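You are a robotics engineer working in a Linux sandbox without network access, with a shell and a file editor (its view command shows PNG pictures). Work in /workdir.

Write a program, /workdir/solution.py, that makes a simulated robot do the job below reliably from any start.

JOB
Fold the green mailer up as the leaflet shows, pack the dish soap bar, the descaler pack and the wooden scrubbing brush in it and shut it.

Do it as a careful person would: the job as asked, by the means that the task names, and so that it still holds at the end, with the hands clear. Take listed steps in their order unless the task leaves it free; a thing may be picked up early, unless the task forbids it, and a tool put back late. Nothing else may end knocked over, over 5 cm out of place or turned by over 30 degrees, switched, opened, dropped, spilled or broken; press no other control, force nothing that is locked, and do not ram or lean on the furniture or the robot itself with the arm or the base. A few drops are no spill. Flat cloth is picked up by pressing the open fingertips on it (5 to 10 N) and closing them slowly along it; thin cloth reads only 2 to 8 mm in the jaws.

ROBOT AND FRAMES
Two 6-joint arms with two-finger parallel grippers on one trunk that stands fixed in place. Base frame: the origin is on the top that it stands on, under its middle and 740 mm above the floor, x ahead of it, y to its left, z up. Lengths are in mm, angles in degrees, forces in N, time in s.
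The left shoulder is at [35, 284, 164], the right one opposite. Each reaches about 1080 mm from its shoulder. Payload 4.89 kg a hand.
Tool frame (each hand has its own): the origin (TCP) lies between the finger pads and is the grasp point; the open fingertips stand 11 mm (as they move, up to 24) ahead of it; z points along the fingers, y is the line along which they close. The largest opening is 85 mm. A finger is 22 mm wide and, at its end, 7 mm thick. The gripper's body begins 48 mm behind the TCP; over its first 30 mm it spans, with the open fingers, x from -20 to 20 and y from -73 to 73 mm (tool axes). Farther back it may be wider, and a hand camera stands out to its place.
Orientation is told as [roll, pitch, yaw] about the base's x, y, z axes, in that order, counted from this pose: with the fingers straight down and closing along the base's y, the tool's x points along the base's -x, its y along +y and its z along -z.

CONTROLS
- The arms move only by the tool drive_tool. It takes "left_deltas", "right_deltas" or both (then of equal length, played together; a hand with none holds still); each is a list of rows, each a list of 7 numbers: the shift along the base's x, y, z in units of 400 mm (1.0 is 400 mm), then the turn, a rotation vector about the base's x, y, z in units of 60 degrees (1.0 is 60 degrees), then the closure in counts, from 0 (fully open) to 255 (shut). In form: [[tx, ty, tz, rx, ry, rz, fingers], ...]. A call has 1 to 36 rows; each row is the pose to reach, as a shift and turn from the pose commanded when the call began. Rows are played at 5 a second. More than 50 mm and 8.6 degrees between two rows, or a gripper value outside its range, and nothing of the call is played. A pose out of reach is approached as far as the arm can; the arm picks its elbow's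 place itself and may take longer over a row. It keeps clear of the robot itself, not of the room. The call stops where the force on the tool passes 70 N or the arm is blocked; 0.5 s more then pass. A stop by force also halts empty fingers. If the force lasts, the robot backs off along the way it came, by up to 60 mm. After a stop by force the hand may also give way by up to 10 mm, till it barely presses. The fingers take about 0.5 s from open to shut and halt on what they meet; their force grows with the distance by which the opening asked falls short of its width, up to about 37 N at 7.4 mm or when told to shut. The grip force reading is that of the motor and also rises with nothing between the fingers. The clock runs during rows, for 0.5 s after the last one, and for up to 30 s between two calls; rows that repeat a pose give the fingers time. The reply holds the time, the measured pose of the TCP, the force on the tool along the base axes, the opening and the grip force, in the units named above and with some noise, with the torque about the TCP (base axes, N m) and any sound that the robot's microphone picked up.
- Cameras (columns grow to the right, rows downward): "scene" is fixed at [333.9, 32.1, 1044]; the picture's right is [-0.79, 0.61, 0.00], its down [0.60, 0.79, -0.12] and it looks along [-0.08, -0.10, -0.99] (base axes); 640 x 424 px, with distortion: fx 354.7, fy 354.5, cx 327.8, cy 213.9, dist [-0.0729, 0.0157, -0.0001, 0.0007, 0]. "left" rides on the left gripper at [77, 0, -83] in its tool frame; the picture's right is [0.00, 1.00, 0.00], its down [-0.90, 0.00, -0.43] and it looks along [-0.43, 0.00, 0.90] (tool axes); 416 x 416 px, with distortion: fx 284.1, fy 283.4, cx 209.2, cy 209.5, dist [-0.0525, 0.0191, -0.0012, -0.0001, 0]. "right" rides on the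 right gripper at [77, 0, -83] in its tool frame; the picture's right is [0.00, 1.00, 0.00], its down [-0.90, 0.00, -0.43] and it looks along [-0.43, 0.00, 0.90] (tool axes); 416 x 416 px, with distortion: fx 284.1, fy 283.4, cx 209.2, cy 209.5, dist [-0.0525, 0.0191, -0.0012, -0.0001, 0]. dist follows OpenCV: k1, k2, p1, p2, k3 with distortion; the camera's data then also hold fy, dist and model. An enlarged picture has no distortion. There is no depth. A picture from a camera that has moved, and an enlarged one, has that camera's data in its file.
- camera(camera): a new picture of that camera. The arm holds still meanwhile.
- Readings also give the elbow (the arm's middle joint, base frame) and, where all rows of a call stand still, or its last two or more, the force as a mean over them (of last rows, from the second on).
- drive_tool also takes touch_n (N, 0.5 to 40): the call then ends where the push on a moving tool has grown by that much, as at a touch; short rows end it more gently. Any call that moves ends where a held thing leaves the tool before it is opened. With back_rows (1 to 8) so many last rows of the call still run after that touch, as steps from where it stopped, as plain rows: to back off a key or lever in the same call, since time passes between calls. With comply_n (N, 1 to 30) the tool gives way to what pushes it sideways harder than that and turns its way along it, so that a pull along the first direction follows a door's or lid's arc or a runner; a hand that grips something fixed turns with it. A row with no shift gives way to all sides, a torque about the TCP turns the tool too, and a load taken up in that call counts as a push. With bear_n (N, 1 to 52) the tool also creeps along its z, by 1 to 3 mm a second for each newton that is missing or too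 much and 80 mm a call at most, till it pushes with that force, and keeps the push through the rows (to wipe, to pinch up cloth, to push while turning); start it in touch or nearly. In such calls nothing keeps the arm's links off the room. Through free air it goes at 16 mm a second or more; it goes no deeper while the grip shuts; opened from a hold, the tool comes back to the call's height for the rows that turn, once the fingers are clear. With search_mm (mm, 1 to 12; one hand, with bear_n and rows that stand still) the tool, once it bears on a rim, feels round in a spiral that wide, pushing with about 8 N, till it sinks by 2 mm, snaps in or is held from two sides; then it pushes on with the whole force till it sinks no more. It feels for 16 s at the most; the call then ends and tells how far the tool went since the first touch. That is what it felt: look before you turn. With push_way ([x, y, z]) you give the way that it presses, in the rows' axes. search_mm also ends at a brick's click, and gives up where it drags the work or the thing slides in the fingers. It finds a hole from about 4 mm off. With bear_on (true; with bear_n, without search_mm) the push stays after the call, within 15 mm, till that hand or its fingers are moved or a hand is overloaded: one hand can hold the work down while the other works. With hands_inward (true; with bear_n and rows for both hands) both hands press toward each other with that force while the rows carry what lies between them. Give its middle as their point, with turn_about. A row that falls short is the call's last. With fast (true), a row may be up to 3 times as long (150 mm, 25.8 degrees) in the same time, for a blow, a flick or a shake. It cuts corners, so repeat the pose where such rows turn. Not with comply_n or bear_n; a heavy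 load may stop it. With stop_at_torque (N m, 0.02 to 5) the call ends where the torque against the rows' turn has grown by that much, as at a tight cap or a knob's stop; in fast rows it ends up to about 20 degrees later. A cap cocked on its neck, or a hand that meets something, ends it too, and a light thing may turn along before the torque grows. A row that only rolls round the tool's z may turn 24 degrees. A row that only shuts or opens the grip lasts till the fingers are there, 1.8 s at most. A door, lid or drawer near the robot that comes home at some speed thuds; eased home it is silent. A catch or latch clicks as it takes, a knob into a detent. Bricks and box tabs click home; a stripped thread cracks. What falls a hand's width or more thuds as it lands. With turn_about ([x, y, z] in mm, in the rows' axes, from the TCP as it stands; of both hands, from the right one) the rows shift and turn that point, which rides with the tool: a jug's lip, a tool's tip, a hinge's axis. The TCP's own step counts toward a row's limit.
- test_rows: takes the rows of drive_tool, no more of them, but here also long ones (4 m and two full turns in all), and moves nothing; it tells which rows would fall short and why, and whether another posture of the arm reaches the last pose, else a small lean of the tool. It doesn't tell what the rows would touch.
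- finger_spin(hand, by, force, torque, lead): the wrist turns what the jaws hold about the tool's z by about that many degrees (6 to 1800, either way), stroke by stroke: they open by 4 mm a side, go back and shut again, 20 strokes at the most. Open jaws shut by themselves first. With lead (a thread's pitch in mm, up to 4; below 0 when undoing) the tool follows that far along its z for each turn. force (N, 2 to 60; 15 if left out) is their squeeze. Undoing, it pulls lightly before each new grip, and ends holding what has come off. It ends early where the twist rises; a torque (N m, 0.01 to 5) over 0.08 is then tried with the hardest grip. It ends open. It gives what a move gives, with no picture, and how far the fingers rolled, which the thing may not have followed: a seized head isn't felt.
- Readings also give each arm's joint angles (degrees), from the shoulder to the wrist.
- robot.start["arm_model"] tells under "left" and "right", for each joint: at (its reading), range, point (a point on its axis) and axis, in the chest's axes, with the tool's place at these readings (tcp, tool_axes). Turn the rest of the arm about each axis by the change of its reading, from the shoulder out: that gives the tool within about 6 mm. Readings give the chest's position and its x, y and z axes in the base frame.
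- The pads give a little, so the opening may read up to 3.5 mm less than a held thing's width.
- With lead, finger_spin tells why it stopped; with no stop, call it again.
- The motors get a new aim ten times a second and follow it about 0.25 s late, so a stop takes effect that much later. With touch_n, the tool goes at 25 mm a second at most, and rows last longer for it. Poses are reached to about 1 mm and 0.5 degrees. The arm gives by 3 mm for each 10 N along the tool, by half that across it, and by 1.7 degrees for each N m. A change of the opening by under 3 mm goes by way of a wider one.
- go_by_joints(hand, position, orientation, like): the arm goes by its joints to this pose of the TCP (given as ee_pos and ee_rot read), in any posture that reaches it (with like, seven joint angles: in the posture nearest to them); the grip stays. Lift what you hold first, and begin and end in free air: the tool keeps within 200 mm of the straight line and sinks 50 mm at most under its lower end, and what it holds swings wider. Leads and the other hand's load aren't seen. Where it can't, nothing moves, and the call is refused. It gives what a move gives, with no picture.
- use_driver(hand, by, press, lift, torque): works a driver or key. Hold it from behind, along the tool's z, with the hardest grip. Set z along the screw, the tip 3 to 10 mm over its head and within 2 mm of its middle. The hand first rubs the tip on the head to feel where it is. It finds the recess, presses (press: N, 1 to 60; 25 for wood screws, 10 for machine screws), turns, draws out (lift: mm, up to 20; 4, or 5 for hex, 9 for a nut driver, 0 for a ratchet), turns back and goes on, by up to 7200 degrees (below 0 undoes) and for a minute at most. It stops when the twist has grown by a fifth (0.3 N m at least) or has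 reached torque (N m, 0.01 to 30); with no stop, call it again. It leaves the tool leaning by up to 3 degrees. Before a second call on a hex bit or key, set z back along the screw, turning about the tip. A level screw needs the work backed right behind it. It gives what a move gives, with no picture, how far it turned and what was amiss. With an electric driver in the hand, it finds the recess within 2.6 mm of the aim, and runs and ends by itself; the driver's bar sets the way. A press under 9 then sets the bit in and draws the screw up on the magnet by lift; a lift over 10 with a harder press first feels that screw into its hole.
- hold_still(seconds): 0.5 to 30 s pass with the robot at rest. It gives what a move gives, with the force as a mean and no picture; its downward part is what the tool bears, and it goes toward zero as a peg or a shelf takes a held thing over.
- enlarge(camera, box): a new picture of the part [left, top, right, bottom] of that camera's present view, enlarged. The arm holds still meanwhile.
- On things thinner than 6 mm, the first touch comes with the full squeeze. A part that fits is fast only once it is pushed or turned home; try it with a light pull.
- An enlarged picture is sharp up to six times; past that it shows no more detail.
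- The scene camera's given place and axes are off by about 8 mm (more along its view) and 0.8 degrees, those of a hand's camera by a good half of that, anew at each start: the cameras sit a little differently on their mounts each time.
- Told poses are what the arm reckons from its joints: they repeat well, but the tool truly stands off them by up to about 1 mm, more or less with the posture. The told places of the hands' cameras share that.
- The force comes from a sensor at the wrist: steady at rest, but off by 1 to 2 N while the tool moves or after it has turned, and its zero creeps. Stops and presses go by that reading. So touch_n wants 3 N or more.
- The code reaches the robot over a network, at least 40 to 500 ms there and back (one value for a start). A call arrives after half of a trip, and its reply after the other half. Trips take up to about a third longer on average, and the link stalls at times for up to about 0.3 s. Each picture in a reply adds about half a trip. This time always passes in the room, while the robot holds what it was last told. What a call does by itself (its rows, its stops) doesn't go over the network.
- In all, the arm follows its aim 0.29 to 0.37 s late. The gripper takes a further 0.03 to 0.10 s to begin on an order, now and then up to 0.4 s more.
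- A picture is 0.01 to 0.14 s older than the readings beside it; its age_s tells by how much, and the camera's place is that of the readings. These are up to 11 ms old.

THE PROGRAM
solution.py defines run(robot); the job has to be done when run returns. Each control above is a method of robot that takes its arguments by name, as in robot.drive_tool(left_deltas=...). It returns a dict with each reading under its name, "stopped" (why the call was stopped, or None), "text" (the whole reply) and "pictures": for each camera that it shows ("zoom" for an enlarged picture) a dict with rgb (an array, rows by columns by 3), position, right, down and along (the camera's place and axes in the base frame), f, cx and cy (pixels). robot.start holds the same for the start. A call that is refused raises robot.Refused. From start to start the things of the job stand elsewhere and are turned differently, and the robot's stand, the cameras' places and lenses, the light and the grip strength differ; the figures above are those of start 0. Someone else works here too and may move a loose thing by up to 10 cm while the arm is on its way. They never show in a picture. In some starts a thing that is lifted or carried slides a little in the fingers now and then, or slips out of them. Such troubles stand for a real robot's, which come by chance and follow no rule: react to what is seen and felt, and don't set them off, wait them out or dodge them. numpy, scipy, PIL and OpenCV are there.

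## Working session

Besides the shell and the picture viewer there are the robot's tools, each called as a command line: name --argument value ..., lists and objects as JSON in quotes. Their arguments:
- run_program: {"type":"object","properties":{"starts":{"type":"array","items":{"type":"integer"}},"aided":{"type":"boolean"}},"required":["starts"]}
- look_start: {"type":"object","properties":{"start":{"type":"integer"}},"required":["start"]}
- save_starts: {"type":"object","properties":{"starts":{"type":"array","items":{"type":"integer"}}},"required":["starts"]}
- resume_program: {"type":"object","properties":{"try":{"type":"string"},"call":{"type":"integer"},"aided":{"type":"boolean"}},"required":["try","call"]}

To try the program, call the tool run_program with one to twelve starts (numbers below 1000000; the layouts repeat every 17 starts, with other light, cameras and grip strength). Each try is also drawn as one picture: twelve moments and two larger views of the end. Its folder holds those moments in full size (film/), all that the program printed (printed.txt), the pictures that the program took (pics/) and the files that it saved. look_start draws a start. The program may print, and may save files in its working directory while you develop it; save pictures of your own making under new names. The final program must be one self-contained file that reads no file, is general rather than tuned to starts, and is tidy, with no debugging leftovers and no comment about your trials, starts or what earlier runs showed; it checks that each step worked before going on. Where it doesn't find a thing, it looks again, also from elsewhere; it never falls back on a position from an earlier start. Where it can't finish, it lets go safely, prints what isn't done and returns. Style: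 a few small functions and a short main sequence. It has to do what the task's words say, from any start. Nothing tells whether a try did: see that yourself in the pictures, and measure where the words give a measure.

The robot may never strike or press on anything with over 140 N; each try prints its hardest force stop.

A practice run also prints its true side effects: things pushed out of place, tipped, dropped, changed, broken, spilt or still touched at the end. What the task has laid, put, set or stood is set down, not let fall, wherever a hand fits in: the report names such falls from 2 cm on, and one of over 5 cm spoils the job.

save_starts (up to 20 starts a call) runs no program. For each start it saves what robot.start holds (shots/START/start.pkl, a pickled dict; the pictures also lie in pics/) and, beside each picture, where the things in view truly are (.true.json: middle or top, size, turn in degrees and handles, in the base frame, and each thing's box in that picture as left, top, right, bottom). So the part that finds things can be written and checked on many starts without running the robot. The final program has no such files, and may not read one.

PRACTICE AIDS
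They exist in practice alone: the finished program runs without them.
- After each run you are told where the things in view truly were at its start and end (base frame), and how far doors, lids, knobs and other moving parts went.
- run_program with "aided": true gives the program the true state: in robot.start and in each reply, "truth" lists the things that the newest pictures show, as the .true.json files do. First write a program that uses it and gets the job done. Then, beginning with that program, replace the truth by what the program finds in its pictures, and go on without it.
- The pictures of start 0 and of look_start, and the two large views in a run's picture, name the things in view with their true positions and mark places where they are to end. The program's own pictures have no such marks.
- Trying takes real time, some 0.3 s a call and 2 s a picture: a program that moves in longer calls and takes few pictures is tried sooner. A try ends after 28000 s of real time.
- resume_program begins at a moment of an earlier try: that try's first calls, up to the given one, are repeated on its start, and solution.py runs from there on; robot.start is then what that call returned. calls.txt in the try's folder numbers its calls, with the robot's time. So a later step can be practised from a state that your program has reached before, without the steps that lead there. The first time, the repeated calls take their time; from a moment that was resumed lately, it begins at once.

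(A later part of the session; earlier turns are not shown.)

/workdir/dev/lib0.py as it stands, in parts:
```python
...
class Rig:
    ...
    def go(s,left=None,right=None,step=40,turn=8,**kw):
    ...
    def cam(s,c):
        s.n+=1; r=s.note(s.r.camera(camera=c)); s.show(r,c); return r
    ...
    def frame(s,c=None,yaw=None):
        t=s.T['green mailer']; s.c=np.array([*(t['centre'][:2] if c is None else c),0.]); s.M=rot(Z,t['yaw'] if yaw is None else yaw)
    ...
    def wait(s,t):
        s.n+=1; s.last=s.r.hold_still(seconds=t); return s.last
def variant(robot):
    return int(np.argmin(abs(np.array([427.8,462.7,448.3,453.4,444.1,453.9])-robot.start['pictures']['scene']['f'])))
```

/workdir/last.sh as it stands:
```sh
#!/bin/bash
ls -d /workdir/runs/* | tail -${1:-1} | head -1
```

run_program --starts '[16,33,50,67]' --aided true

```text
start 16: the program ran to its end; ended at 33 s after 24 calls; force stops 0; side effects: parcel is still touched; picture: runs/006_start16/film.png
truly, at the start (base frame, mm): green mailer middle [273.0, -128.0, 2.0], turned 81.0 degrees; dish soap bar middle [120.0, 227.0, 18.0], turned -86.0 degrees; green mailer inside top [269.0, -127.0, 3.0], turned 81.0 degrees; descaler pack middle [264.0, 228.0, 18.0], turned -91.0 degrees; wooden scrubbing brush middle [192.0, 227.0, 19.0], turned -92.0 degrees; green mailer right front ear middle [380.0, -22.0, 2.0], turned to -0.0 degrees (shut 90.0, open 0.0); green mailer front wall middle [362.0, -142.0, 2.0], turned to 0.0 degrees (shut 90.0, open 0.0); green mailer right outer wall middle [293.0, 1.0, 2.0], turned to -0.0 degrees (shut 90.0, open 0.0); green mailer right wall top middle [299.0, 35.0, 2.0], turned to 0.0 degrees (shut 90.0, open 0.0); green mailer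 right inner wall middle [304.0, 69.0, 2.0], turned to 0.0 degrees (shut 90.0, open 0.0); green mailer left front ear middle [342.0, -262.0, 2.0], turned to -0.0 degrees (shut 90.0, open 0.0)
truly, at the end (base frame, mm): green mailer middle [273.0, -128.0, 2.0], turned 81.0 degrees; dish soap bar middle [120.0, 227.0, 18.0], turned -86.0 degrees; green mailer inside top [269.0, -128.0, 3.0], turned 81.0 degrees; descaler pack middle [264.0, 228.0, 18.0], turned -91.0 degrees; green mailer right outer wall middle [294.0, 0.0, 2.0], turned to 0.0 degrees (shut 90.0, open 0.0); green mailer front wall middle [362.0, -143.0, 2.0], turned to 0.0 degrees (shut 90.0, open 0.0); green mailer left front ear middle [341.0, -262.0, 2.0], turned to -0.0 degrees (shut 90.0, open 0.0); green mailer back wall middle [183.0, -114.0, 2.0], turned to 0.0 degrees (shut 90.0, open 0.0); green mailer right wall top middle [299.0, 34.0, 2.0], turned to -0.0 degrees (shut 90.0, open 0.0); green mailer right front ear middle [380.0, -23.0, 2.0], turned to 0.0 degrees (shut 90.0, open 0.0); green mailer right inner wall middle [305.0, 68.0, 2.0], turned to -0.0 degrees (shut 90.0, open 0.0); green mailer left outer wall middle [252.0, -257.0, 2.0], turned to 0.0 degrees (shut 90.0, open 0.0); green mailer right lid wing middle [113.0, 10.0, 2.0], turned to 0.0 degrees (shut 90.0, open 0.0); green mailer left wall top middle [246.0, -291.0, 2.0], turned to -0.0 degrees (shut 90.0, open 0.0); green mailer lid middle [96.0, -99.0, 2.0], turned to -0.0 degrees (shut 90.0, open 0.0); green mailer left inner wall middle [241.0, -325.0, 2.0], turned to -0.0 degrees (shut 90.0, open 0.0)
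truly, parts that move: green mailer right front ear turns from 90 (shut) to 0 (open) degrees: -0 at the start, -0 to -0 on the way, 0 at the end; green mailer front wall turns from 90 (shut) to 0 (open) degrees: 0 at the start, 0 to 5.7 on the way, 0 at the end; green mailer right outer wall turns from 90 (shut) to 0 (open) degrees: -0 at the start, -0 to -0 on the way, 0 at the end; green mailer right wall top turns from 90 (shut) to 0 (open) degrees: 0 at the start, 0 to 0 on the way, -0 at the end; green mailer right inner wall turns from 90 (shut) to 0 (open) degrees: 0 at the start, 0 to 0 on the way, -0 at the end; green mailer left front ear turns from 90 (shut) to 0 (open) degrees: -0 at the start, -0 to -0 on the way, -0 at the end; green mailer right back ear turns from 90 (shut) to 0 (open) degrees: 0 at the start, 0 to 0 on the way, 0 at the end; green mailer back wall turns from 90 (shut) to 0 (open) degrees: -0 at the start, -0 to -0 on the way, 0 at the end

start 33: the program ran to its end; ended at 31 s after 22 calls; force stops 0; side effects: parcel is still touched; picture: runs/006_start33/film.png
truly, at the start (base frame, mm): green mailer middle [273.0, -128.0, 2.0], turned 81.0 degrees; dish soap bar middle [120.0, 227.0, 18.0], turned -86.0 degrees; green mailer inside top [269.0, -127.0, 3.0], turned 81.0 degrees; descaler pack middle [264.0, 228.0, 18.0], turned -91.0 degrees; wooden scrubbing brush middle [192.0, 227.0, 19.0], turned -92.0 degrees; green mailer front wall middle [362.0, -142.0, 2.0], turned to 0.0 degrees (shut 90.0, open 0.0); green mailer right front ear middle [380.0, -22.0, 2.0], turned to -0.0 degrees (shut 90.0, open 0.0); green mailer left front ear middle [342.0, -262.0, 2.0], turned to -0.0 degrees (shut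 90.0, open 0.0); green mailer right outer wall middle [293.0, 1.0, 2.0], turned to -0.0 degrees (shut 90.0, open 0.0); green mailer right wall top middle [299.0, 35.0, 2.0], turned to 0.0 degrees (shut 90.0, open 0.0); green mailer right inner wall middle [304.0, 69.0, 2.0], turned to 0.0 degrees (shut 90.0, open 0.0); green mailer left outer wall middle [253.0, -256.0, 2.0], turned to -0.0 degrees (shut 90.0, open 0.0)
truly, at the end (base frame, mm): green mailer middle [272.0, -128.0, 2.0], turned 80.0 degrees; dish soap bar middle [120.0, 227.0, 18.0], turned -86.0 degrees; green mailer inside top [268.0, -128.0, 3.0], turned 80.0 degrees; descaler pack middle [264.0, 228.0, 18.0], turned -91.0 degrees; green mailer right outer wall middle [294.0, 0.0, 2.0], turned to 0.0 degrees (shut 90.0, open 0.0); green mailer front wall middle [361.0, -144.0, 2.0], turned to 0.0 degrees (shut 90.0, open 0.0); green mailer left front ear middle [339.0, -263.0, 2.0], turned to -0.0 degrees (shut 90.0, open 0.0); green mailer back wall middle [183.0, -113.0, 2.0], turned to 0.0 degrees (shut 90.0, open 0.0); green mailer right wall top middle [300.0, 34.0, 2.0], turned to -0.0 degrees (shut 90.0, open 0.0); green mailer right front ear middle [380.0, -24.0, 2.0], turned to 0.0 degrees (shut 90.0, open 0.0); green mailer right inner wall middle [305.0, 68.0, 2.0], turned to -0.0 degrees (shut 90.0, open 0.0); green mailer left outer wall middle [250.0, -256.0, 2.0], turned to 0.0 degrees (shut 90.0, open 0.0); green mailer right lid wing middle [113.0, 11.0, 2.0], turned to 0.0 degrees (shut 90.0, open 0.0); green mailer lid middle [95.0, -98.0, 2.0], turned to -0.0 degrees (shut 90.0, open 0.0); green mailer left wall top middle [244.0, -291.0, 2.0], turned to -0.0 degrees (shut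 90.0, open 0.0); green mailer left back ear middle [164.0, -233.0, 2.0], turned to 0.0 degrees (shut 90.0, open 0.0)
truly, parts that move: green mailer front wall turns from 90 (shut) to 0 (open) degrees: 0 at the start, 0 to 8 on the way, 0 at the end; green mailer right front ear turns from 90 (shut) to 0 (open) degrees: -0 at the start, -0 to -0 on the way, 0 at the end; green mailer left front ear turns from 90 (shut) to 0 (open) degrees: -0 at the start, -0 to -0 on the way, -0 at the end; green mailer right outer wall turns from 90 (shut) to 0 (open) degrees: -0 at the start, -0 to -0 on the way, 0 at the end; green mailer right wall top turns from 90 (shut) to 0 (open) degrees: 0 at the start, 0 to 0 on the way, -0 at the end; green mailer right inner wall turns from 90 (shut) to 0 (open) degrees: 0 at the start, 0 to 0 on the way, -0 at the end; green mailer left outer wall turns from 90 (shut) to 0 (open) degrees: -0 at the start, -0 to -0 on the way, 0 at the end; green mailer right back ear turns from 90 (shut) to 0 (open) degrees: 0 at the start, 0 to 0 on the way, 0 at the end

start 50: the program ran to its end; ended at 25 s after 22 calls; force stops 0; side effects: parcel is still touched; picture: runs/006_start50/film.png
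truly, at the start (base frame, mm): green mailer middle [273.0, -128.0, 2.0], turned 81.0 degrees; dish soap bar middle [120.0, 227.0, 18.0], turned -86.0 degrees; green mailer inside top [269.0, -127.0, 3.0], turned 81.0 degrees; descaler pack middle [264.0, 228.0, 18.0], turned -91.0 degrees; wooden scrubbing brush middle [192.0, 227.0, 19.0], turned -92.0 degrees; green mailer right front ear middle [380.0, -22.0, 2.0], turned to -0.0 degrees (shut 90.0, open 0.0); green mailer front wall middle [362.0, -142.0, 2.0], turned to 0.0 degrees (shut 90.0, open 0.0); green mailer left front ear middle [342.0, -261.0, 2.0], turned to -0.0 degrees (shut 90.0, open 0.0); green mailer right outer wall middle [293.0, 1.0, 2.0], turned to -0.0 degrees (shut 90.0, open 0.0); green mailer right wall top middle [299.0, 35.0, 2.0], turned to 0.0 degrees (shut 90.0, open 0.0)
truly, at the end (base frame, mm): green mailer middle [272.0, -128.0, 2.0], turned 81.0 degrees; dish soap bar middle [120.0, 227.0, 18.0], turned -86.0 degrees; green mailer inside top [268.0, -128.0, 3.0], turned 81.0 degrees; descaler pack middle [264.0, 228.0, 18.0], turned -91.0 degrees; green mailer right outer wall middle [294.0, 0.0, 2.0], turned to 0.0 degrees (shut 90.0, open 0.0); green mailer front wall middle [361.0, -143.0, 2.0], turned to 0.0 degrees (shut 90.0, open 0.0); green mailer left front ear middle [340.0, -262.0, 2.0], turned to 0.0 degrees (shut 90.0, open 0.0); green mailer right back ear middle [204.0, 6.0, 2.0], turned to 0.0 degrees (shut 90.0, open 0.0); green mailer back wall middle [183.0, -113.0, 2.0], turned to 0.0 degrees (shut 90.0, open 0.0); green mailer right wall top middle [299.0, 34.0, 2.0], turned to -0.0 degrees (shut 90.0, open 0.0); green mailer left outer wall middle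 [251.0, -256.0, 2.0], turned to 0.0 degrees (shut 90.0, open 0.0); green mailer right front ear middle [380.0, -23.0, 2.0], turned to 0.0 degrees (shut 90.0, open 0.0); green mailer right inner wall middle [305.0, 68.0, 2.0], turned to -0.0 degrees (shut 90.0, open 0.0); green mailer left wall top middle [245.0, -291.0, 2.0], turned to -0.0 degrees (shut 90.0, open 0.0); green mailer right lid wing middle [113.0, 10.0, 2.0], turned to 0.0 degrees (shut 90.0, open 0.0); green mailer lid middle [95.0, -99.0, 2.0], turned to -0.0 degrees (shut 90.0, open 0.0)
truly, parts that move: green mailer right front ear turns from 90 (shut) to 0 (open) degrees: -0 at the start, -0 to -0 on the way, 0 at the end; green mailer front wall turns from 90 (shut) to 0 (open) degrees: 0 at the start, 0 to 10.1 on the way, 0 at the end; green mailer left front ear turns from 90 (shut) to 0 (open) degrees: -0 at the start, -0 to -0 on the way, 0 at the end; green mailer right outer wall turns from 90 (shut) to 0 (open) degrees: -0 at the start, -0 to -0 on the way, 0 at the end; green mailer right wall top turns from 90 (shut) to 0 (open) degrees: 0 at the start, 0 to 0 on the way, -0 at the end; green mailer right back ear turns from 90 (shut) to 0 (open) degrees: 0 at the start, 0 to 0 on the way, 0 at the end; green mailer back wall turns from 90 (shut) to 0 (open) degrees: -0 at the start, -0 to -0 on the way, 0 at the end; green mailer left outer wall turns from 90 (shut) to 0 (open) degrees: -0 at the start, -0 to -0 on the way, 0 at the end

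start 67: the program ran to its end; ended at 27 s after 25 calls; force stops 0; side effects: parcel is still touched; picture: runs/006_start67/film.png
truly, at the start (base frame, mm): green mailer middle [273.0, -128.0, 2.0], turned 81.0 degrees; dish soap bar middle [120.0, 227.0, 18.0], turned -86.0 degrees; green mailer inside top [269.0, -127.0, 3.0], turned 81.0 degrees; descaler pack middle [264.0, 228.0, 18.0], turned -91.0 degrees; wooden scrubbing brush middle [192.0, 227.0, 19.0], turned -92.0 degrees; green mailer front wall middle [362.0, -142.0, 2.0], turned to 0.0 degrees (shut 90.0, open 0.0); green mailer right front ear middle [380.0, -22.0, 2.0], turned to -0.0 degrees (shut 90.0, open 0.0); green mailer left front ear middle [342.0, -261.0, 2.0], turned to -0.0 degrees (shut 90.0, open 0.0); green mailer right outer wall middle [293.0, 1.0, 2.0], turned to -0.0 degrees (shut 90.0, open 0.0); green mailer right wall top middle [299.0, 35.0, 2.0], turned to 0.0 degrees (shut 90.0, open 0.0); green mailer right inner wall middle [304.0, 69.0, 2.0], turned to 0.0 degrees (shut 90.0, open 0.0)
truly, at the end (base frame, mm): green mailer middle [272.0, -128.0, 2.0], turned 81.0 degrees; dish soap bar middle [120.0, 227.0, 18.0], turned -86.0 degrees; green mailer inside top [268.0, -128.0, 3.0], turned 81.0 degrees; descaler pack middle [264.0, 228.0, 18.0], turned -91.0 degrees; green mailer right outer wall middle [294.0, 0.0, 2.0], turned to 0.0 degrees (shut 90.0, open 0.0); green mailer front wall middle [361.0, -143.0, 2.0], turned to 0.0 degrees (shut 90.0, open 0.0); green mailer left front ear middle [340.0, -262.0, 2.0], turned to -0.0 degrees (shut 90.0, open 0.0); green mailer back wall middle [183.0, -113.0, 2.0], turned to 0.0 degrees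 (shut 90.0, open 0.0); green mailer right wall top middle [299.0, 34.0, 2.0], turned to -0.0 degrees (shut 90.0, open 0.0); green mailer right front ear middle [380.0, -23.0, 2.0], turned to 0.0 degrees (shut 90.0, open 0.0); green mailer right inner wall middle [305.0, 68.0, 2.0], turned to -0.0 degrees (shut 90.0, open 0.0); green mailer left outer wall middle [251.0, -256.0, 2.0], turned to 0.0 degrees (shut 90.0, open 0.0); green mailer right lid wing middle [113.0, 10.0, 2.0], turned to 0.0 degrees (shut 90.0, open 0.0); green mailer lid middle [95.0, -99.0, 2.0], turned to -0.0 degrees (shut 90.0, open 0.0); green mailer left back ear middle [165.0, -233.0, 2.0], turned to 0.0 degrees (shut 90.0, open 0.0); green mailer left lid wing middle [77.0, -208.0, 2.0], turned to -0.0 degrees (shut 90.0, open 0.0)
truly, parts that move: green mailer front wall turns from 90 (shut) to 0 (open) degrees: 0 at the start, 0 to 9.4 on the way, 0 at the end; green mailer right front ear turns from 90 (shut) to 0 (open) degrees: -0 at the start, -0 to -0 on the way, 0 at the end; green mailer left front ear turns from 90 (shut) to 0 (open) degrees: -0 at the start, -0 to -0 on the way, -0 at the end; green mailer right outer wall turns from 90 (shut) to 0 (open) degrees: -0 at the start, -0 to -0 on the way, 0 at the end; green mailer right wall top turns from 90 (shut) to 0 (open) degrees: 0 at the start, 0 to 0 on the way, -0 at the end; green mailer right inner wall turns from 90 (shut) to 0 (open) degrees: 0 at the start, 0 to 0 on the way, -0 at the end; green mailer right back ear turns from 90 (shut) to 0 (open) degrees: 0 at the start, 0 to 0 on the way, 0 at the end; green mailer back wall turns from 90 (shut) to 0 (open) degrees: -0 at the start, -0 to -0 on the way, 0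 at the end
```

```bash
cd /workdir; for i in 4 3 2 1; do ./last.sh $i; tail -n +4 $(./last.sh $i)/log.txt | sed 's/box.*,81,0//; s/gap.0.0//'; done
```

```text
/workdir/runs/006_start16
#2  r err [-0.5 -0.2  0. ] 0.2 FL [ 2.9 -0.3 21.1] FR [-0.1 -4.4  1. ]  
#3 z2 r err [-0.1 -0.1  0.1] 0.2 FL [ 3.  -0.5 21.2] FR [ 0.1 -4.2  1.2]  
#4 z1 r err [-0.5 -0.1  0.2] 0.2 FL [ 2.9 -0.6 21.2] FR [-0.5 -4.5  1.1]  
#5 z0 r err [-0.2 -0.   0.1] 0.2 FL [ 3.1 -0.4 21.6] FR [-0.5 -4.2  0.7]  
#6 z-1 r err [-0.2 -0.1  0.7] 0.2 FL [ 2.9 -0.7 21.2] FR [-0.6 -4.5  2.5]  
#7 z-2 r err [-0.1 -0.1  1.6] 0.1 FL [ 2.8 -0.5 21.1] FR [-1.2 -3.3  6.5]  
#8 z-0.1 v-132 r err [ 0.4 -0.3 -0.1] 0.1 FL [ 3.1 -0.6 21.3] FR [-0.4 -4.6  0.6]  
#9 z-0.1 v-131 r err [ 0.1 -0.6 -0.1] 0.2 FL [ 2.9 -0.7 21.2] FR [-0.2 -4.4  0.2]  
#10 z-0.1 v-130 r err [ 0.  -0.1 -0.3] 0.2 FL [ 2.9 -0.8 21.4] FR [-0.1 -4.4  0.5]  
#11 z-0.1 v-129 r err [0.3 0.2 0.2] 0.2 FL [ 3.2 -1.1 21.3] FR [-0.5 -4.5  0.4]  
#12 z-0.1 v-128 r err [-0.1 -0.   0.2] 0.2 FL [ 3.1 -0.8 21.4] FR [-0.1 -4.5  0.3]  
#13 z-0.1 v-127 r err [ 0.4 -0.8  0.4] 0.2 FL [ 3.3 -0.7 21.5] FR [-0.9 -5.7  0.2]  
#14 z-0.1 v-126 r err [ 0.5 -1.3  0.4] 0.3 FL [ 3.  -0.9 21.4] FR [-1.3 -8.8  0.2]  
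#15 z-0.1 v-125 r err [ 0.2 -1.8  0.4] 0.5 FL [ 3.  -0.8 21.7] FR [ -0.1 -10.5   1.5]  
#16 a1 r err [-0.  -1.8  0.2] 0.4 FL [ 2.9 -0.7 21.5] FR [ -1.  -10.   -0.2]   FW1
#17 a3 r err [ 0.1 -1.7  0.2] 0.4 FL [ 3.5 -0.4 21.9] FR [-1.  -9.1 -0.8]   FW3
#18 a6 r err [ 0.2 -1.6  0.3] 0.4 FL [ 2.9 -0.  21.6] FR [-0.9 -9.1 -1.3]   FW6
#19 a10 r err [ 1.1  0.1 -0.2] 0.2 FL [ 3.  -0.1 21.5] FR [ 0.  -4.6  0. ]  
#20 a15 r err [ 0.2 -0.2  0. ] 0.2 FL [ 2.8  0.  21.3] FR [-0.4 -4.6  0. ]  
#21 a20 r err [ 0.5 -0.2 -0.4] 0.2 FL [ 2.7 -0.3 21.3] FR [-0.5 -4.2 -0.3]  
#22 a25 r err [ 0.3 -0.1  0.1] 0.2 FL [ 2.8 -0.1 21.5] FR [-0.3 -4.8 -0.4]  
#23 a30 r err [0.4 0.3 0.1] 0.2 FL [ 2.8 -0.6 21.8] FR [-0.2 -4.8 -0.1]  
#24 cam right: 
/workdir/runs/006_start33
#2  r err [-0.1 -0.2 -0.2] 0.2 FL [ 1.9  6.5 24. ] FR [-0.7 -2.8  0.1]  
#3 z2 r err [-0.1 -0.2 -0.2] 0.2 FL [ 1.8  6.  24. ] FR [-0.4 -3.  -0.3]  
#4 z1 r err [-0.2 -0.2 -0.1] 0.2 FL [ 1.9  6.4 23.7] FR [-0.4 -3.  -0.1]  
#5 z0 r err [-0.2 -0.1  0. ] 0.2 FL [ 1.8  6.  23.9] FR [-0.6 -3.5  0.3]  
#6 z-1 r err [-0.2 -0.1  0.9] 0.2 FL [ 1.8  5.8 23.9] FR [-0.7 -3.1  2.6]  
#7 z0.1 v-136 r err [ 0.   0.5 -0.2] 0.2 FL [ 1.7  5.6 24. ] FR [-1.1 -3.5 -0.5]  
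#8 z0.1 v-135 r err [0.1 0.3 0.1] 0.2 FL [ 1.5  5.9 23.7] FR [-0.2 -3.2 -0.6]  
#9 z0.1 v-134 r err [0.3 0.6 0.1] 0.2 FL [ 1.8  6.1 24. ] FR [-0.5 -3.4 -0.3]  
#10 z0.1 v-133 r err [0.4 0.2 0.2] 0.2 FL [ 1.8  6.  23.8] FR [-1.1 -4.1 -0.4]  
#11 z0.1 v-132 r err [ 0.4 -0.7  0.4] 0.1 FL [ 1.7  6.  23.5] FR [-2.  -6.5 -0.2]  
#12 z0.1 v-131 r err [ 0.2 -1.5  0.9] 0.2 FL [ 1.7  5.8 23.5] FR [-1.1 -7.7 -0.2]   FW1
#13 z0.1 v-130 r err [ 0.1 -2.4  0.9] 0.3 FL [ 1.3  6.  23.9] FR [ -2.9 -10.4   0. ]   FW1
#14 a1 r err [-0.1 -2.2  0.4] 0.3 FL [ 1.4  5.9 23.3] FR [ -3.4 -10.4  -0.9]   FW1
#15 a3 r err [-0.5 -1.6  0.4] 0.2 FL [ 1.3  5.7 23.7] FR [-4.1 -9.6 -0.8]   FW3
#16 a6 r err [-0.2 -1.9 -0. ] 0.2 FL [ 1.6  6.2 23.8] FR [-3.1 -8.7 -2. ]   FW6
#17 a10 r err [-0.1 -1.3  0.1] 0.2 FL [ 0.9  6.4 23.4] FR [-2.3 -8.7 -2. ]  box[272, -128, 2],80,0 FW8
#18 a15 r err [ 0.4  0.8 -0.4] 0.2 FL [ 1.1  6.5 23.3] FR [-0.9 -3.1 -0.6]  box[272, -128, 2],80,0
#19 a20 r err [0.5 0.7 0. ] 0.2 FL [ 0.6  6.7 23.4] FR [-0.5 -3.5 -0.6]  box[272, -128, 2],80,0
#20 a25 r err [ 0.6  0.1 -0. ] 0.2 FL [ 0.8  6.6 23.4] FR [-0.  -3.6 -0.5]  box[272, -128, 2],80,0
#21 a30 r err [0.9 0.3 0. ] 0.2 FL [ 1.1  6.7 23.5] FR [-0.6 -3.4 -0.5]  box[272, -128, 2],80,0
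#22 cam right: box[272, -128, 2],80,0
/workdir/runs/006_start50
#2  r err [-0.   0.4 -0.1] 0.0 FL [-5.3  1.9 25.4] FR [ 1.5 -4.7 -0.1] gap 42.0 
#3 z5 r err [-0.   0.2  0.1] 0.0 FL [-5.3  1.7 25.5] FR [ 1.9 -4.7  0. ] gap 42.0 
#4 z4 r err [-0.1  0.2  0.3] 0.0 FL [-5.3  1.7 25.6] FR [ 1.8 -4.6 -0.6] gap 42.0 
#5 z3 r err [-0.   0.4  0.3] 0.0 FL [-5.4  1.8 25.6] FR [ 1.9 -4.8 -0.4] gap 42.0 
#6 z2 r err [-0.   0.4  1.1] 0.1 FL [-5.2  1.7 25.2] FR [ 1.9 -4.2  2.2] gap 42.0 
#7 z3.0 v-103 r err [-0.1 -0.5  0.2] 0.0 FL [-5.3  1.5 25.6] FR [ 2.  -4.9 -0.4] gap 42.0 
#8 z3.0 v-102 r err [ 0.4 -0.2  0.1] 0.0 FL [-5.6  1.6 25.6] FR [ 2.  -4.9 -0.5] gap 42.0 
#9 z3.0 v-101 r err [-0.2 -0.3  0.2] 0.0 FL [-5.2  2.  25.7] FR [ 1.7 -4.4 -0.3] gap 42.0 
#10 z3.0 v-100 r err [ 0.  -0.8  0.1] 0.1 FL [-5.4  1.8 25.6] FR [ 1.1 -6.8 -0.9] gap 42.4 
#11 z3.0 v-99 r err [ 0.1 -1.6  0.4] 0.2 FL [-5.4  1.6 25.7] FR [ 0.1 -8.7 -0.9] gap 42.4 
#12 z3.0 v-98 r err [ 0.3 -2.4  0.8] 0.4 FL [-5.2  1.6 25.6] FR [  1.1 -10.1  -0.4] gap 42.8  FW1
#13 z3.0 v-97 r err [-0.  -2.8  0.4] 0.6 FL [-5.7  1.8 25.4] FR [ -1.1 -13.   -0.4] gap 43.2  FW1
#14 a1 r err [ 0.  -2.5  0.5] 0.5 FL [-5.4  1.8 25.6] FR [ -1.6 -12.1  -1.4] gap 43.2  FW2
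#15 a3 r err [-0.3 -2.4  0.6] 0.5 FL [-5.5  2.1 25.5] FR [ -1.4 -12.5  -1.4] gap 43.2  FW4
#16 a6 r err [-0.2 -2.2  0.6] 0.5 FL [-5.5  2.3 25.3] FR [ -1.7 -12.4  -1.9] gap 43.2  FW6
#17 a10 r err [-0.3 -2.1  0.1] 0.5 FL [-5.3  2.7 25.6] FR [ -1.8 -12.1  -2.7] gap 43.2  FW10
#18 a15 r err [ 0.2  0.3 -0.2] 0.0 FL [-5.2  2.4 26. ] FR [ 1.8 -5.1 -0.7] gap 42.0 
#19 a20 r err [ 0.5  0.2 -0.3] 0.0 FL [-5.5  2.  26.2] FR [ 1.9 -4.8 -0.8] gap 42.0 
#20 a25 r err [ 0.6 -0.1  0.4] 0.0 FL [-5.5  2.  25.8] FR [ 2.2 -4.8 -1. ] gap 42.0 
#21 a30 r err [0.2 0.6 0.2] 0.0 FL [-5.8  1.9 26. ] FR [ 1.9 -5.  -0.7] gap 42.0 
#22 cam right: 
/workdir/runs/006_start67
#2  r err [-0.3 -0.1  0.1] 0.1 FL [ 1.9  7.8 21.6] FR [-0.5  0.2  0.7]  
#3 z3 r err [-0.4  0.2  0.2] 0.1 FL [ 2.1  7.7 21.5] FR [-0.4  0.2  0.7]  
#4 z2 r err [-0.3  0.1  0. ] 0.1 FL [ 2.3  7.8 21.4] FR [-0.6  0.2  0.4]  
#5 z1 r err [-0.1  0.3  0.3] 0.1 FL [ 2.   7.6 21.3] FR [-0.8 -0.   0.3]  
#6 z0 r err [-0.5  0.1  0.5] 0.1 FL [ 2.   7.6 21.4] FR [-0.7 -0.1  0.5]  
#7 z-1 r err [-0.5  0.1  1.2] 0.1 FL [ 1.8  7.7 21.7] FR [-1.1 -0.3  2.3]  
#8 z-2 r err [-0.5  0.1  2.1] 0.1 FL [ 2.   7.8 21.4] FR [-1.   0.8  6.4]  
#9 z0.0 v-132 r err [-0.4  0.1  0.2] 0.1 FL [ 2.   7.5 21.4] FR [-0.6 -0.4  0.6]  
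#10 z0.0 v-131 r err [ 0.4 -0.7  0.2] 0.1 FL [ 2.   7.8 21.3] FR [-0.9  0.1  0.2]  
#11 z0.0 v-130 r err [-0.  -0.4  0.2] 0.1 FL [ 1.9  7.7 21.5] FR [-0.4 -0.1  0.2]  
#12 z0.0 v-129 r err [ 0.4 -0.5  0.1] 0.1 FL [ 1.9  7.5 21.2] FR [-0.8 -0.   0.5]  
#13 z0.0 v-128 r err [ 0.1 -0.3  0.4] 0.1 FL [ 1.8  7.5 21.3] FR [-0.6 -0.2  0.3]  
#14 z0.0 v-127 r err [ 0.2 -0.8  0.6] 0.2 FL [ 1.8  7.7 21.4] FR [-2.4 -3.4  0. ]  
#15 z0.0 v-126 r err [ 0.1 -1.3  0.9] 0.4 FL [ 1.6  7.7 21.3] FR [-1.4 -5.7 -0.2]  
#16 z0.0 v-125 r err [-0.  -2.1  0.7] 0.5 FL [ 1.9  7.6 21.4] FR [-1.5 -6.2  0.6]  
#17 a1 r err [-0.3 -2.   0.4] 0.5 FL [ 1.4  7.6 21.5] FR [-2.1 -6.5 -0.3]   FW1
#18 a3 r err [-0.5 -1.5  0.6] 0.5 FL [ 1.7  7.8 21.4] FR [-2.1 -6.3 -0.4]   FW3
#19 a6 r err [-0.3 -1.7  0.6] 0.5 FL [ 1.9  8.  21.6] FR [-3.6 -6.3 -1.2]   FW6
#20 a10 r err [-0.6 -1.1  0.1] 0.4 FL [ 1.4  8.2 21.7] FR [-2.2 -5.1 -1.2]   FW9
#21 a15 r err [0.3 0.3 0.4] 0.1 FL [ 1.4  8.  21.4] FR [-0.9 -0.   0.1]  
#22 a20 r err [0.9 0.1 0.4] 0.1 FL [ 1.8  8.1 21.5] FR [-0.7  0.2  0. ]  
#23 a25 r err [-0.2 -0.2  0.2] 0.1 FL [ 1.1  7.9 21.5] FR [-0.3  0.2 -0.1]  
#24 a30 r err [ 0.2 -0.2 -0.3] 0.1 FL [ 1.2  8.  21.5] FR [-1.   0.   0.1]  
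#25 cam right: 
```

```bash
cd /workdir; cat > dev/e4.py <<'E'
def run(robot):
    V=variant(robot)
    g=Rig(robot); g.frame((273,-127.7),81.1); t=g.tip
    H=dict(lean=(25,15),xdir=(1,0,0))
    K=[dict(xdir=(0,-1,0)),dict(xdir=(-1,0,0))][V]; half=[11,7][V]; I=[5,7][V]
    def edge(a,inter,lean,dz=0):
        r=np.radians(a); L=62.7-inter
        e=np.array([-30,-58.75-L*np.cos(r)-1*np.sin(r),1.5+L*np.sin(r)-1*np.cos(r)+dz])
        l=np.radians(lean); n=np.array([0,np.cos(l),np.sin(l)])
        return t(e-half*n,(0,-lean),**K)
    g.go(left=[t((0,20,150),**H),t((0,20,12),**H)],right=[edge(0,-5,0,150),edge(0,-5,0,20)])
    g.go(left=[t((0,20,-7),**H)],right=[edge(0,-5,0)],step=4)
    g.go(right=[edge(0,I,0)],step=2)
    a0=0
    for a in (8,16,24,32,45,60):
        g.tag=f'a{a}'; g.go(right=[edge(b,I,0) for b in np.linspace(a0,a,4)[1:]]); a0=a
    g.go(right=[edge(60,-8,0)])
    g.cam('right')
    def push(a,L=48,lean=37):
        r=np.radians(a)
        e=np.array([-50,-58.75-L*np.cos(r)-1.5*np.sin(r),1.5+L*np.sin(r)-1.5*np.cos(r)])
        l=np.radians(lean); n=np.array([0,np.cos(l),np.sin(l)])
        return t(e-half*n,(0,-lean),**K)
    g.go(right=[push(40,95),push(15,80),push(25)])
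    for top in (90,110,130,150):
        g.tag=f'top{top}'; g.go(right=[push(a,lean=max(37,a-85)) for a in range(30,top+1,5)])
        if top==90: g.wait(5); g.go(right=[push(top)])
        g.go(right=[push(a,lean=max(37,a-85)) for a in range(top,29,-10)])
        g.wait(5); g.go(right=[push(30)])
    g.cam('right')
E
cat dev/lib0.py dev/e4.py > solution.py
```

```text
(no output)
```

run_program --starts '[16,33]' --aided true

```text
start 16: the program ran to its end; ended at 92 s after 31 calls; force stops 0; side effects: parcel is still touched; picture: runs/007_start16/film.png
truly, at the start (base frame, mm): green mailer middle [273.0, -128.0, 2.0], turned 81.0 degrees; dish soap bar middle [120.0, 227.0, 18.0], turned -86.0 degrees; green mailer inside top [269.0, -127.0, 3.0], turned 81.0 degrees; descaler pack middle [264.0, 228.0, 18.0], turned -91.0 degrees; wooden scrubbing brush middle [192.0, 227.0, 19.0], turned -92.0 degrees; green mailer right front ear middle [380.0, -22.0, 2.0], turned to -0.0 degrees (shut 90.0, open 0.0); green mailer front wall middle [362.0, -142.0, 2.0], turned to 0.0 degrees (shut 90.0, open 0.0); green mailer right outer wall middle [293.0, 1.0, 2.0], turned to -0.0 degrees (shut 90.0, open 0.0); green mailer right wall top middle [299.0, 35.0, 2.0], turned to 0.0 degrees (shut 90.0, open 0.0); green mailer right inner wall middle [304.0, 69.0, 2.0], turned to 0.0 degrees (shut 90.0, open 0.0); green mailer left front ear middle [342.0, -262.0, 2.0], turned to -0.0 degrees (shut 90.0, open 0.0)
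truly, at the end (base frame, mm): green mailer middle [273.0, -129.0, 2.0], turned 81.0 degrees; green mailer inside top [269.0, -128.0, 3.0], turned 81.0 degrees; descaler pack middle [264.0, 228.0, 18.0], turned -91.0 degrees; wooden scrubbing brush middle [192.0, 227.0, 19.0], turned -92.0 degrees; green mailer back wall middle [184.0, -114.0, 2.0], turned to 0.0 degrees (shut 90.0, open 0.0); green mailer front wall middle [337.0, -139.0, 32.0], turned to 78.8 degrees (shut 90.0, open 0.0); green mailer left front ear middle [328.0, -258.0, 29.0], turned to -21.7 degrees (shut 90.0, open 0.0); green mailer right outer wall middle [294.0, 0.0, 2.0], turned to 0.0 degrees (shut 90.0, open 0.0); green mailer right back ear middle [204.0, 5.0, 2.0], turned to 0.0 degrees (shut 90.0, open 0.0); green mailer left outer wall middle [252.0, -257.0, 2.0], turned to 0.1 degrees (shut 90.0, open 0.0); green mailer right front ear middle [366.0, -23.0, 29.0], turned to -21.7 degrees (shut 90.0, open 0.0); green mailer left back ear middle [166.0, -234.0, 2.0], turned to 0.0 degrees (shut 90.0, open 0.0); green mailer lid middle [96.0, -100.0, 2.0], turned to -0.0 degrees (shut 90.0, open 0.0); green mailer right wall top middle [299.0, 34.0, 2.0], turned to -0.0 degrees (shut 90.0, open 0.0); green mailer left wall top middle [247.0, -291.0, 2.0], turned to -0.0 degrees (shut 90.0, open 0.0); green mailer right inner wall middle [305.0, 68.0, 2.0], turned to -0.0 degrees (shut 90.0, open 0.0)
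truly, parts that move: green mailer right front ear turns from 90 (shut) to 0 (open) degrees: -0 at the start, -23.9 to -0 on the way, -21.7 at the end; green mailer front wall turns from 90 (shut) to 0 (open) degrees: 0 at the start, 0 to 146.6 on the way, 78.8 at the end; green mailer right outer wall turns from 90 (shut) to 0 (open) degrees: -0 at the start, -0 to -0 on the way, 0 at the end; green mailer right wall top turns from 90 (shut) to 0 (open) degrees: 0 at the start, 0 to 0 on the way, -0 at the end; green mailer right inner wall turns from 90 (shut) to 0 (open) degrees: 0 at the start, 0 to 0 on the way, -0 at the end; green mailer left front ear turns from 90 (shut) to 0 (open) degrees: -0 at the start, -23.9 to -0 on the way, -21.7 at the end; green mailer back wall turns from 90 (shut) to 0 (open) degrees: -0 at the start, -0 to -0 on the way, 0 at the end; green mailer right back ear turns from 90 (shut) to 0 (open) degrees: 0 at the start, 0 to 0 on the way, 0 at the end

start 33: the program ran to its end; ended at 88 s after 31 calls; force stops 0; side effects: parcel is still touched; picture: runs/007_start33/film.png
truly, at the start (base frame, mm): green mailer middle [273.0, -128.0, 2.0], turned 81.0 degrees; dish soap bar middle [120.0, 227.0, 18.0], turned -86.0 degrees; green mailer inside top [269.0, -127.0, 3.0], turned 81.0 degrees; descaler pack middle [264.0, 228.0, 18.0], turned -91.0 degrees; wooden scrubbing brush middle [192.0, 227.0, 19.0], turned -92.0 degrees; green mailer front wall middle [362.0, -142.0, 2.0], turned to 0.0 degrees (shut 90.0, open 0.0); green mailer right front ear middle [380.0, -22.0, 2.0], turned to -0.0 degrees (shut 90.0, open 0.0); green mailer left front ear middle [342.0, -262.0, 2.0], turned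 to -0.0 degrees (shut 90.0, open 0.0); green mailer right outer wall middle [293.0, 1.0, 2.0], turned to -0.0 degrees (shut 90.0, open 0.0); green mailer right wall top middle [299.0, 35.0, 2.0], turned to 0.0 degrees (shut 90.0, open 0.0); green mailer right inner wall middle [304.0, 69.0, 2.0], turned to 0.0 degrees (shut 90.0, open 0.0); green mailer left outer wall middle [253.0, -256.0, 2.0], turned to -0.0 degrees (shut 90.0, open 0.0)
truly, at the end (base frame, mm): green mailer middle [273.0, -128.0, 2.0], turned 81.0 degrees; green mailer inside top [270.0, -128.0, 3.0], turned 81.0 degrees; descaler pack middle [264.0, 228.0, 18.0], turned -91.0 degrees; wooden scrubbing brush middle [192.0, 227.0, 19.0], turned -92.0 degrees; green mailer front wall middle [363.0, -143.0, 2.0], turned to 0.0 degrees (shut 90.0, open 0.0); green mailer back wall middle [184.0, -114.0, 2.0], turned to 0.0 degrees (shut 90.0, open 0.0); green mailer left front ear middle [343.0, -262.0, 2.0], turned to 0.0 degrees (shut 90.0, open 0.0); green mailer right outer wall middle [294.0, 0.0, 2.0], turned to 0.0 degrees (shut 90.0, open 0.0); green mailer right back ear middle [204.0, 5.0, 2.0], turned to 0.0 degrees (shut 90.0, open 0.0); green mailer left outer wall middle [253.0, -257.0, 2.0], turned to 0.0 degrees (shut 90.0, open 0.0); green mailer left back ear middle [166.0, -234.0, 2.0], turned to 0.0 degrees (shut 90.0, open 0.0); green mailer lid middle [96.0, -100.0, 2.0], turned to -0.0 degrees (shut 90.0, open 0.0); green mailer right wall top middle [299.0, 34.0, 2.0], turned to -0.0 degrees (shut 90.0, open 0.0); green mailer right front ear middle [380.0, -23.0, 2.0], turned to 0.0 degrees (shut 90.0, open 0.0); green mailer left wall top middle [248.0, -291.0, 2.0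], turned to -0.0 degrees (shut 90.0, open 0.0); green mailer right lid wing middle [113.0, 9.0, 2.0], turned to 0.0 degrees (shut 90.0, open 0.0)
truly, parts that move: green mailer front wall turns from 90 (shut) to 0 (open) degrees: 0 at the start, 0 to 0 on the way, 0 at the end; green mailer right front ear turns from 90 (shut) to 0 (open) degrees: -0 at the start, -0 to -0 on the way, 0 at the end; green mailer left front ear turns from 90 (shut) to 0 (open) degrees: -0 at the start, -0 to -0 on the way, 0 at the end; green mailer right outer wall turns from 90 (shut) to 0 (open) degrees: -0 at the start, -0 to -0 on the way, 0 at the end; green mailer right wall top turns from 90 (shut) to 0 (open) degrees: 0 at the start, 0 to 0 on the way, -0 at the end; green mailer right inner wall turns from 90 (shut) to 0 (open) degrees: 0 at the start, 0 to 0 on the way, 0 at the end; green mailer left outer wall turns from 90 (shut) to 0 (open) degrees: -0 at the start, -0 to -0 on the way, 0 at the end; green mailer back wall turns from 90 (shut) to 0 (open) degrees: -0 at the start, -0 to -0 on the way, 0 at the end
```

```bash
cd /workdir; for i in 2 1; do ./last.sh $i; tail -n +4 $(./last.sh $i)/log.txt | sed 's/box.*,81,0//; s/gap.0.0//'; done
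```

```text
/workdir/runs/007_start16
#2  r err [ 0.1 -0.  -0.3] 0.1 FL [ 5.   0.5 31.8] FR [-0.3 -7.2  1.3]  
#3  r err [ 0.2 -4.7  1.3] 1.0 FL [ 5.   0.1 32. ] FR [ -0.7 -20.6   0.7]   FW1
#4 a8 r err [ 0.3 -4.6  0.6] 0.9 FL [ 4.9  0.5 32. ] FR [  0.2 -19.4  -0.9]   FW8
#5 a16 r err [ 0.1 -4.1  0.8] 0.9 FL [ 4.7  0.4 32.4] FR [ -0.  -19.3  -1.3]   FW15
#6 a24 r err [ 0.1 -4.1  1.2] 0.8 FL [ 4.9  0.8 32.4] FR [  0.1 -17.9  -0.3]   FW23
#7 a32 r err [-0.1 -3.9  1.6] 0.8 FL [ 4.8  0.4 32.3] FR [ -0.1 -17.7   1.3]   FW31
#8 a45 r err [-0.1 -3.6  2.4] 0.8 FL [ 4.9  0.6 32.2] FR [ -1.6 -17.4   4.1]   FW43
#9 a60 r err [ 0.2 -3.9  2.9] 0.6 FL [ 4.9  0.7 32.1] FR [ -2.2 -15.4   5.5]   FW57
#10 a60 r err [ 0.2 -0.2  0.4] 0.1 FL [ 4.5  0.7 32.2] FR [-0.6 -6.3  0.1]   FW25
#11 cam right:  FW25
#12 a60 r err [-0.1 -0.2 -0.3] 0.2 FL [ 5.   1.3 31.9] FR [-1.7 -9.5  0.6]   FW32
#13 top90 r err [ 0.4 -1.1  1.2] 0.3 FL [ 4.6  1.3 31.5] FR [ -2.3 -12.5  -1.3]   FW88
#15 top90 r err [ 0.4 -0.9  1.3] 0.3 FL [ 4.2  1.1 31.7] FR [ -2.2 -11.9  -1.5]   FW89
#16 top90 r err [-0.1  0.1  0.5] 0.2 FL [ 4.3  0.7 31.4] FR [-1.2 -7.7  0.5]   FW50
#18 top90 r err [-0.1  0.2  0.6] 0.2 FL [ 5.1  0.2 31.4] FR [-1.5 -7.7  0.4]   FW50
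#19 top110 r err [ 0.4 -1.4  0.5] 0.3 FL [ 4.9  0.1 31.8] FR [  0.3 -11.9   2. ]   FW108
#20 top110 r err [ 0.1 -0.4 -0. ] 0.2 FL [ 4.7 -0.1 31.8] FR [-1.2 -8.5  0.6]   FW56
#22 top110 r err [ 0.2 -0.3 -0.1] 0.2 FL [ 4.6  0.  31.4] FR [-1.2 -8.   0.4]   FW56
#23 top130 r err [ 0.2 -1.4  1.7] 0.3 FL [ 3.7 -0.  31.4] FR [ -1.  -10.8   4.1]   FW127
#24 top130 r err [-0.1 -0.1  0.5] 0.3 FL [ 4.7  0.  31.5] FR [-0.9 -8.1  0.6]   FW66
#26 top130 r err [-0.1  0.1  0.2] 0.3 FL [ 3.8  0.2 31.4] FR [-1.3 -7.8  0.6]   FW66
#27 top150 r err [ 0.  -9.6  9.8] 0.3 FL [ 3.8  0.4 31.4] FR [ -3.1 -29.7  35.9]   FW147 LFE-24 RFE-24
#28 top150 r err [-0.1 -0.5  0.5] 0.2 FL [ 4.3  0.6 31.4] FR [-1.1 -8.   0.5]   FW79 LFE-22 RFE-22
#30 top150 r err [-0.1 -0.4  0.5] 0.2 FL [ 4.   0.  31.8] FR [-1.3 -7.9  0.8]   FW79 LFE-22 RFE-22
#31 cam right:  FW79 LFE-22 RFE-22
/workdir/runs/007_start33
#2  r err [ 0.3 -0.2 -0.2] 0.2 FL [ 2.8  6.5 34.6] FR [-0.2 -2.  -0.1]  
#3  r err [ 0.5 -1.3  2. ] 0.3 FL [ 3.3  6.6 35. ] FR [-0.9 -5.4  4.5]  
#4 a8 r err [ 0.5 -0.1 -0.2] 0.2 FL [ 3.5  6.6 34.8] FR [-0.5 -2.3 -0.8]  
#5 a16 r err [ 0.5  0.1 -0.1] 0.2 FL [ 3.4  6.9 35. ] FR [-0.5 -2.3 -0.5]  
#6 a24 r err [0.2 0.1 0.1] 0.2 FL [ 2.9  6.3 35.2] FR [-1.1 -2.6 -0.8]  
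#7 a32 r err [ 0.2  0.4 -0.3] 0.2 FL [ 3.   6.2 35. ] FR [-0.4 -2.2 -0.7]  
#8 a45 r err [ 0.3  0.7 -0.4] 0.2 FL [ 3.3  6.6 35. ] FR [-0.5 -1.9 -0.7]  
#9 a60 r err [ 0.6 -0.1  0.3] 0.2 FL [ 3.3  6.  34.6] FR [-1.1 -2.4 -0.5]  
#10 a60 r err [0.1 0.9 0.5] 0.2 FL [ 3.3  6.2 34.8] FR [-0.6 -1.8 -0.3]  
#11 cam right: 
#12 a60 r err [-0.   0.1  0.4] 0.1 FL [ 3.   6.2 34.8] FR [-0.3 -2.3 -0.3]  
#13 top90 r err [ 0.4 -0.3  0.1] 0.1 FL [ 2.9  5.8 34.8] FR [-0.8 -2.6 -0.7]  
#15 top90 r err [ 0.2 -0.2  0. ] 0.1 FL [ 3.   5.8 34.4] FR [-0.5 -2.5 -0.4]  
#16 top90 r err [0.5 0.3 0.2] 0.0 FL [ 3.1  5.5 34.6] FR [-0.4 -2.2 -0.2]  
#18 top90 r err [0.4 0.3 0.3] 0.1 FL [ 2.7  5.4 34.6] FR [-0.3 -2.5 -0.1]  
#19 top110 r err [0.3 0.1 0.3] 0.1 FL [ 2.8  5.6 34.7] FR [-0.6 -2.4  0. ]  
#20 top110 r err [0.3 0.6 0.4] 0.0 FL [ 2.7  5.3 34.4] FR [-0.3 -1.9  0.1]  
#22 top110 r err [0.3 0.4 0.4] 0.1 FL [ 2.5  5.4 34.5] FR [-0.4 -1.8  0.2]  
#23 top130 r err [0.2 0.  0.3] 0.1 FL [ 2.9  5.7 34.9] FR [-0.7 -2.2  0.3]  
#24 top130 r err [-0.2  0.1  0. ] 0.1 FL [ 2.4  5.4 34.7] FR [-0.6 -1.9  0. ]  
#26 top130 r err [-0.1  0.2  0.1] 0.1 FL [ 2.3  5.3 35.1] FR [-0.5 -2.  -0.1]  
#27 top150 r err [-0.1  0.3  1. ] 0.5 FL [ 2.1  5.3 34.4] FR [-0.6 -2.   2.1]  
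#28 top150 r err [-0.1  0.5  0.2] 0.3 FL [ 2.   5.2 34.8] FR [-0.8 -1.9 -0.2]  
#30 top150 r err [-0.1  0.6  0.3] 0.3 FL [ 1.6  5.  34.8] FR [-0.4 -1.5 -0.4]  
#31 cam right: 
```

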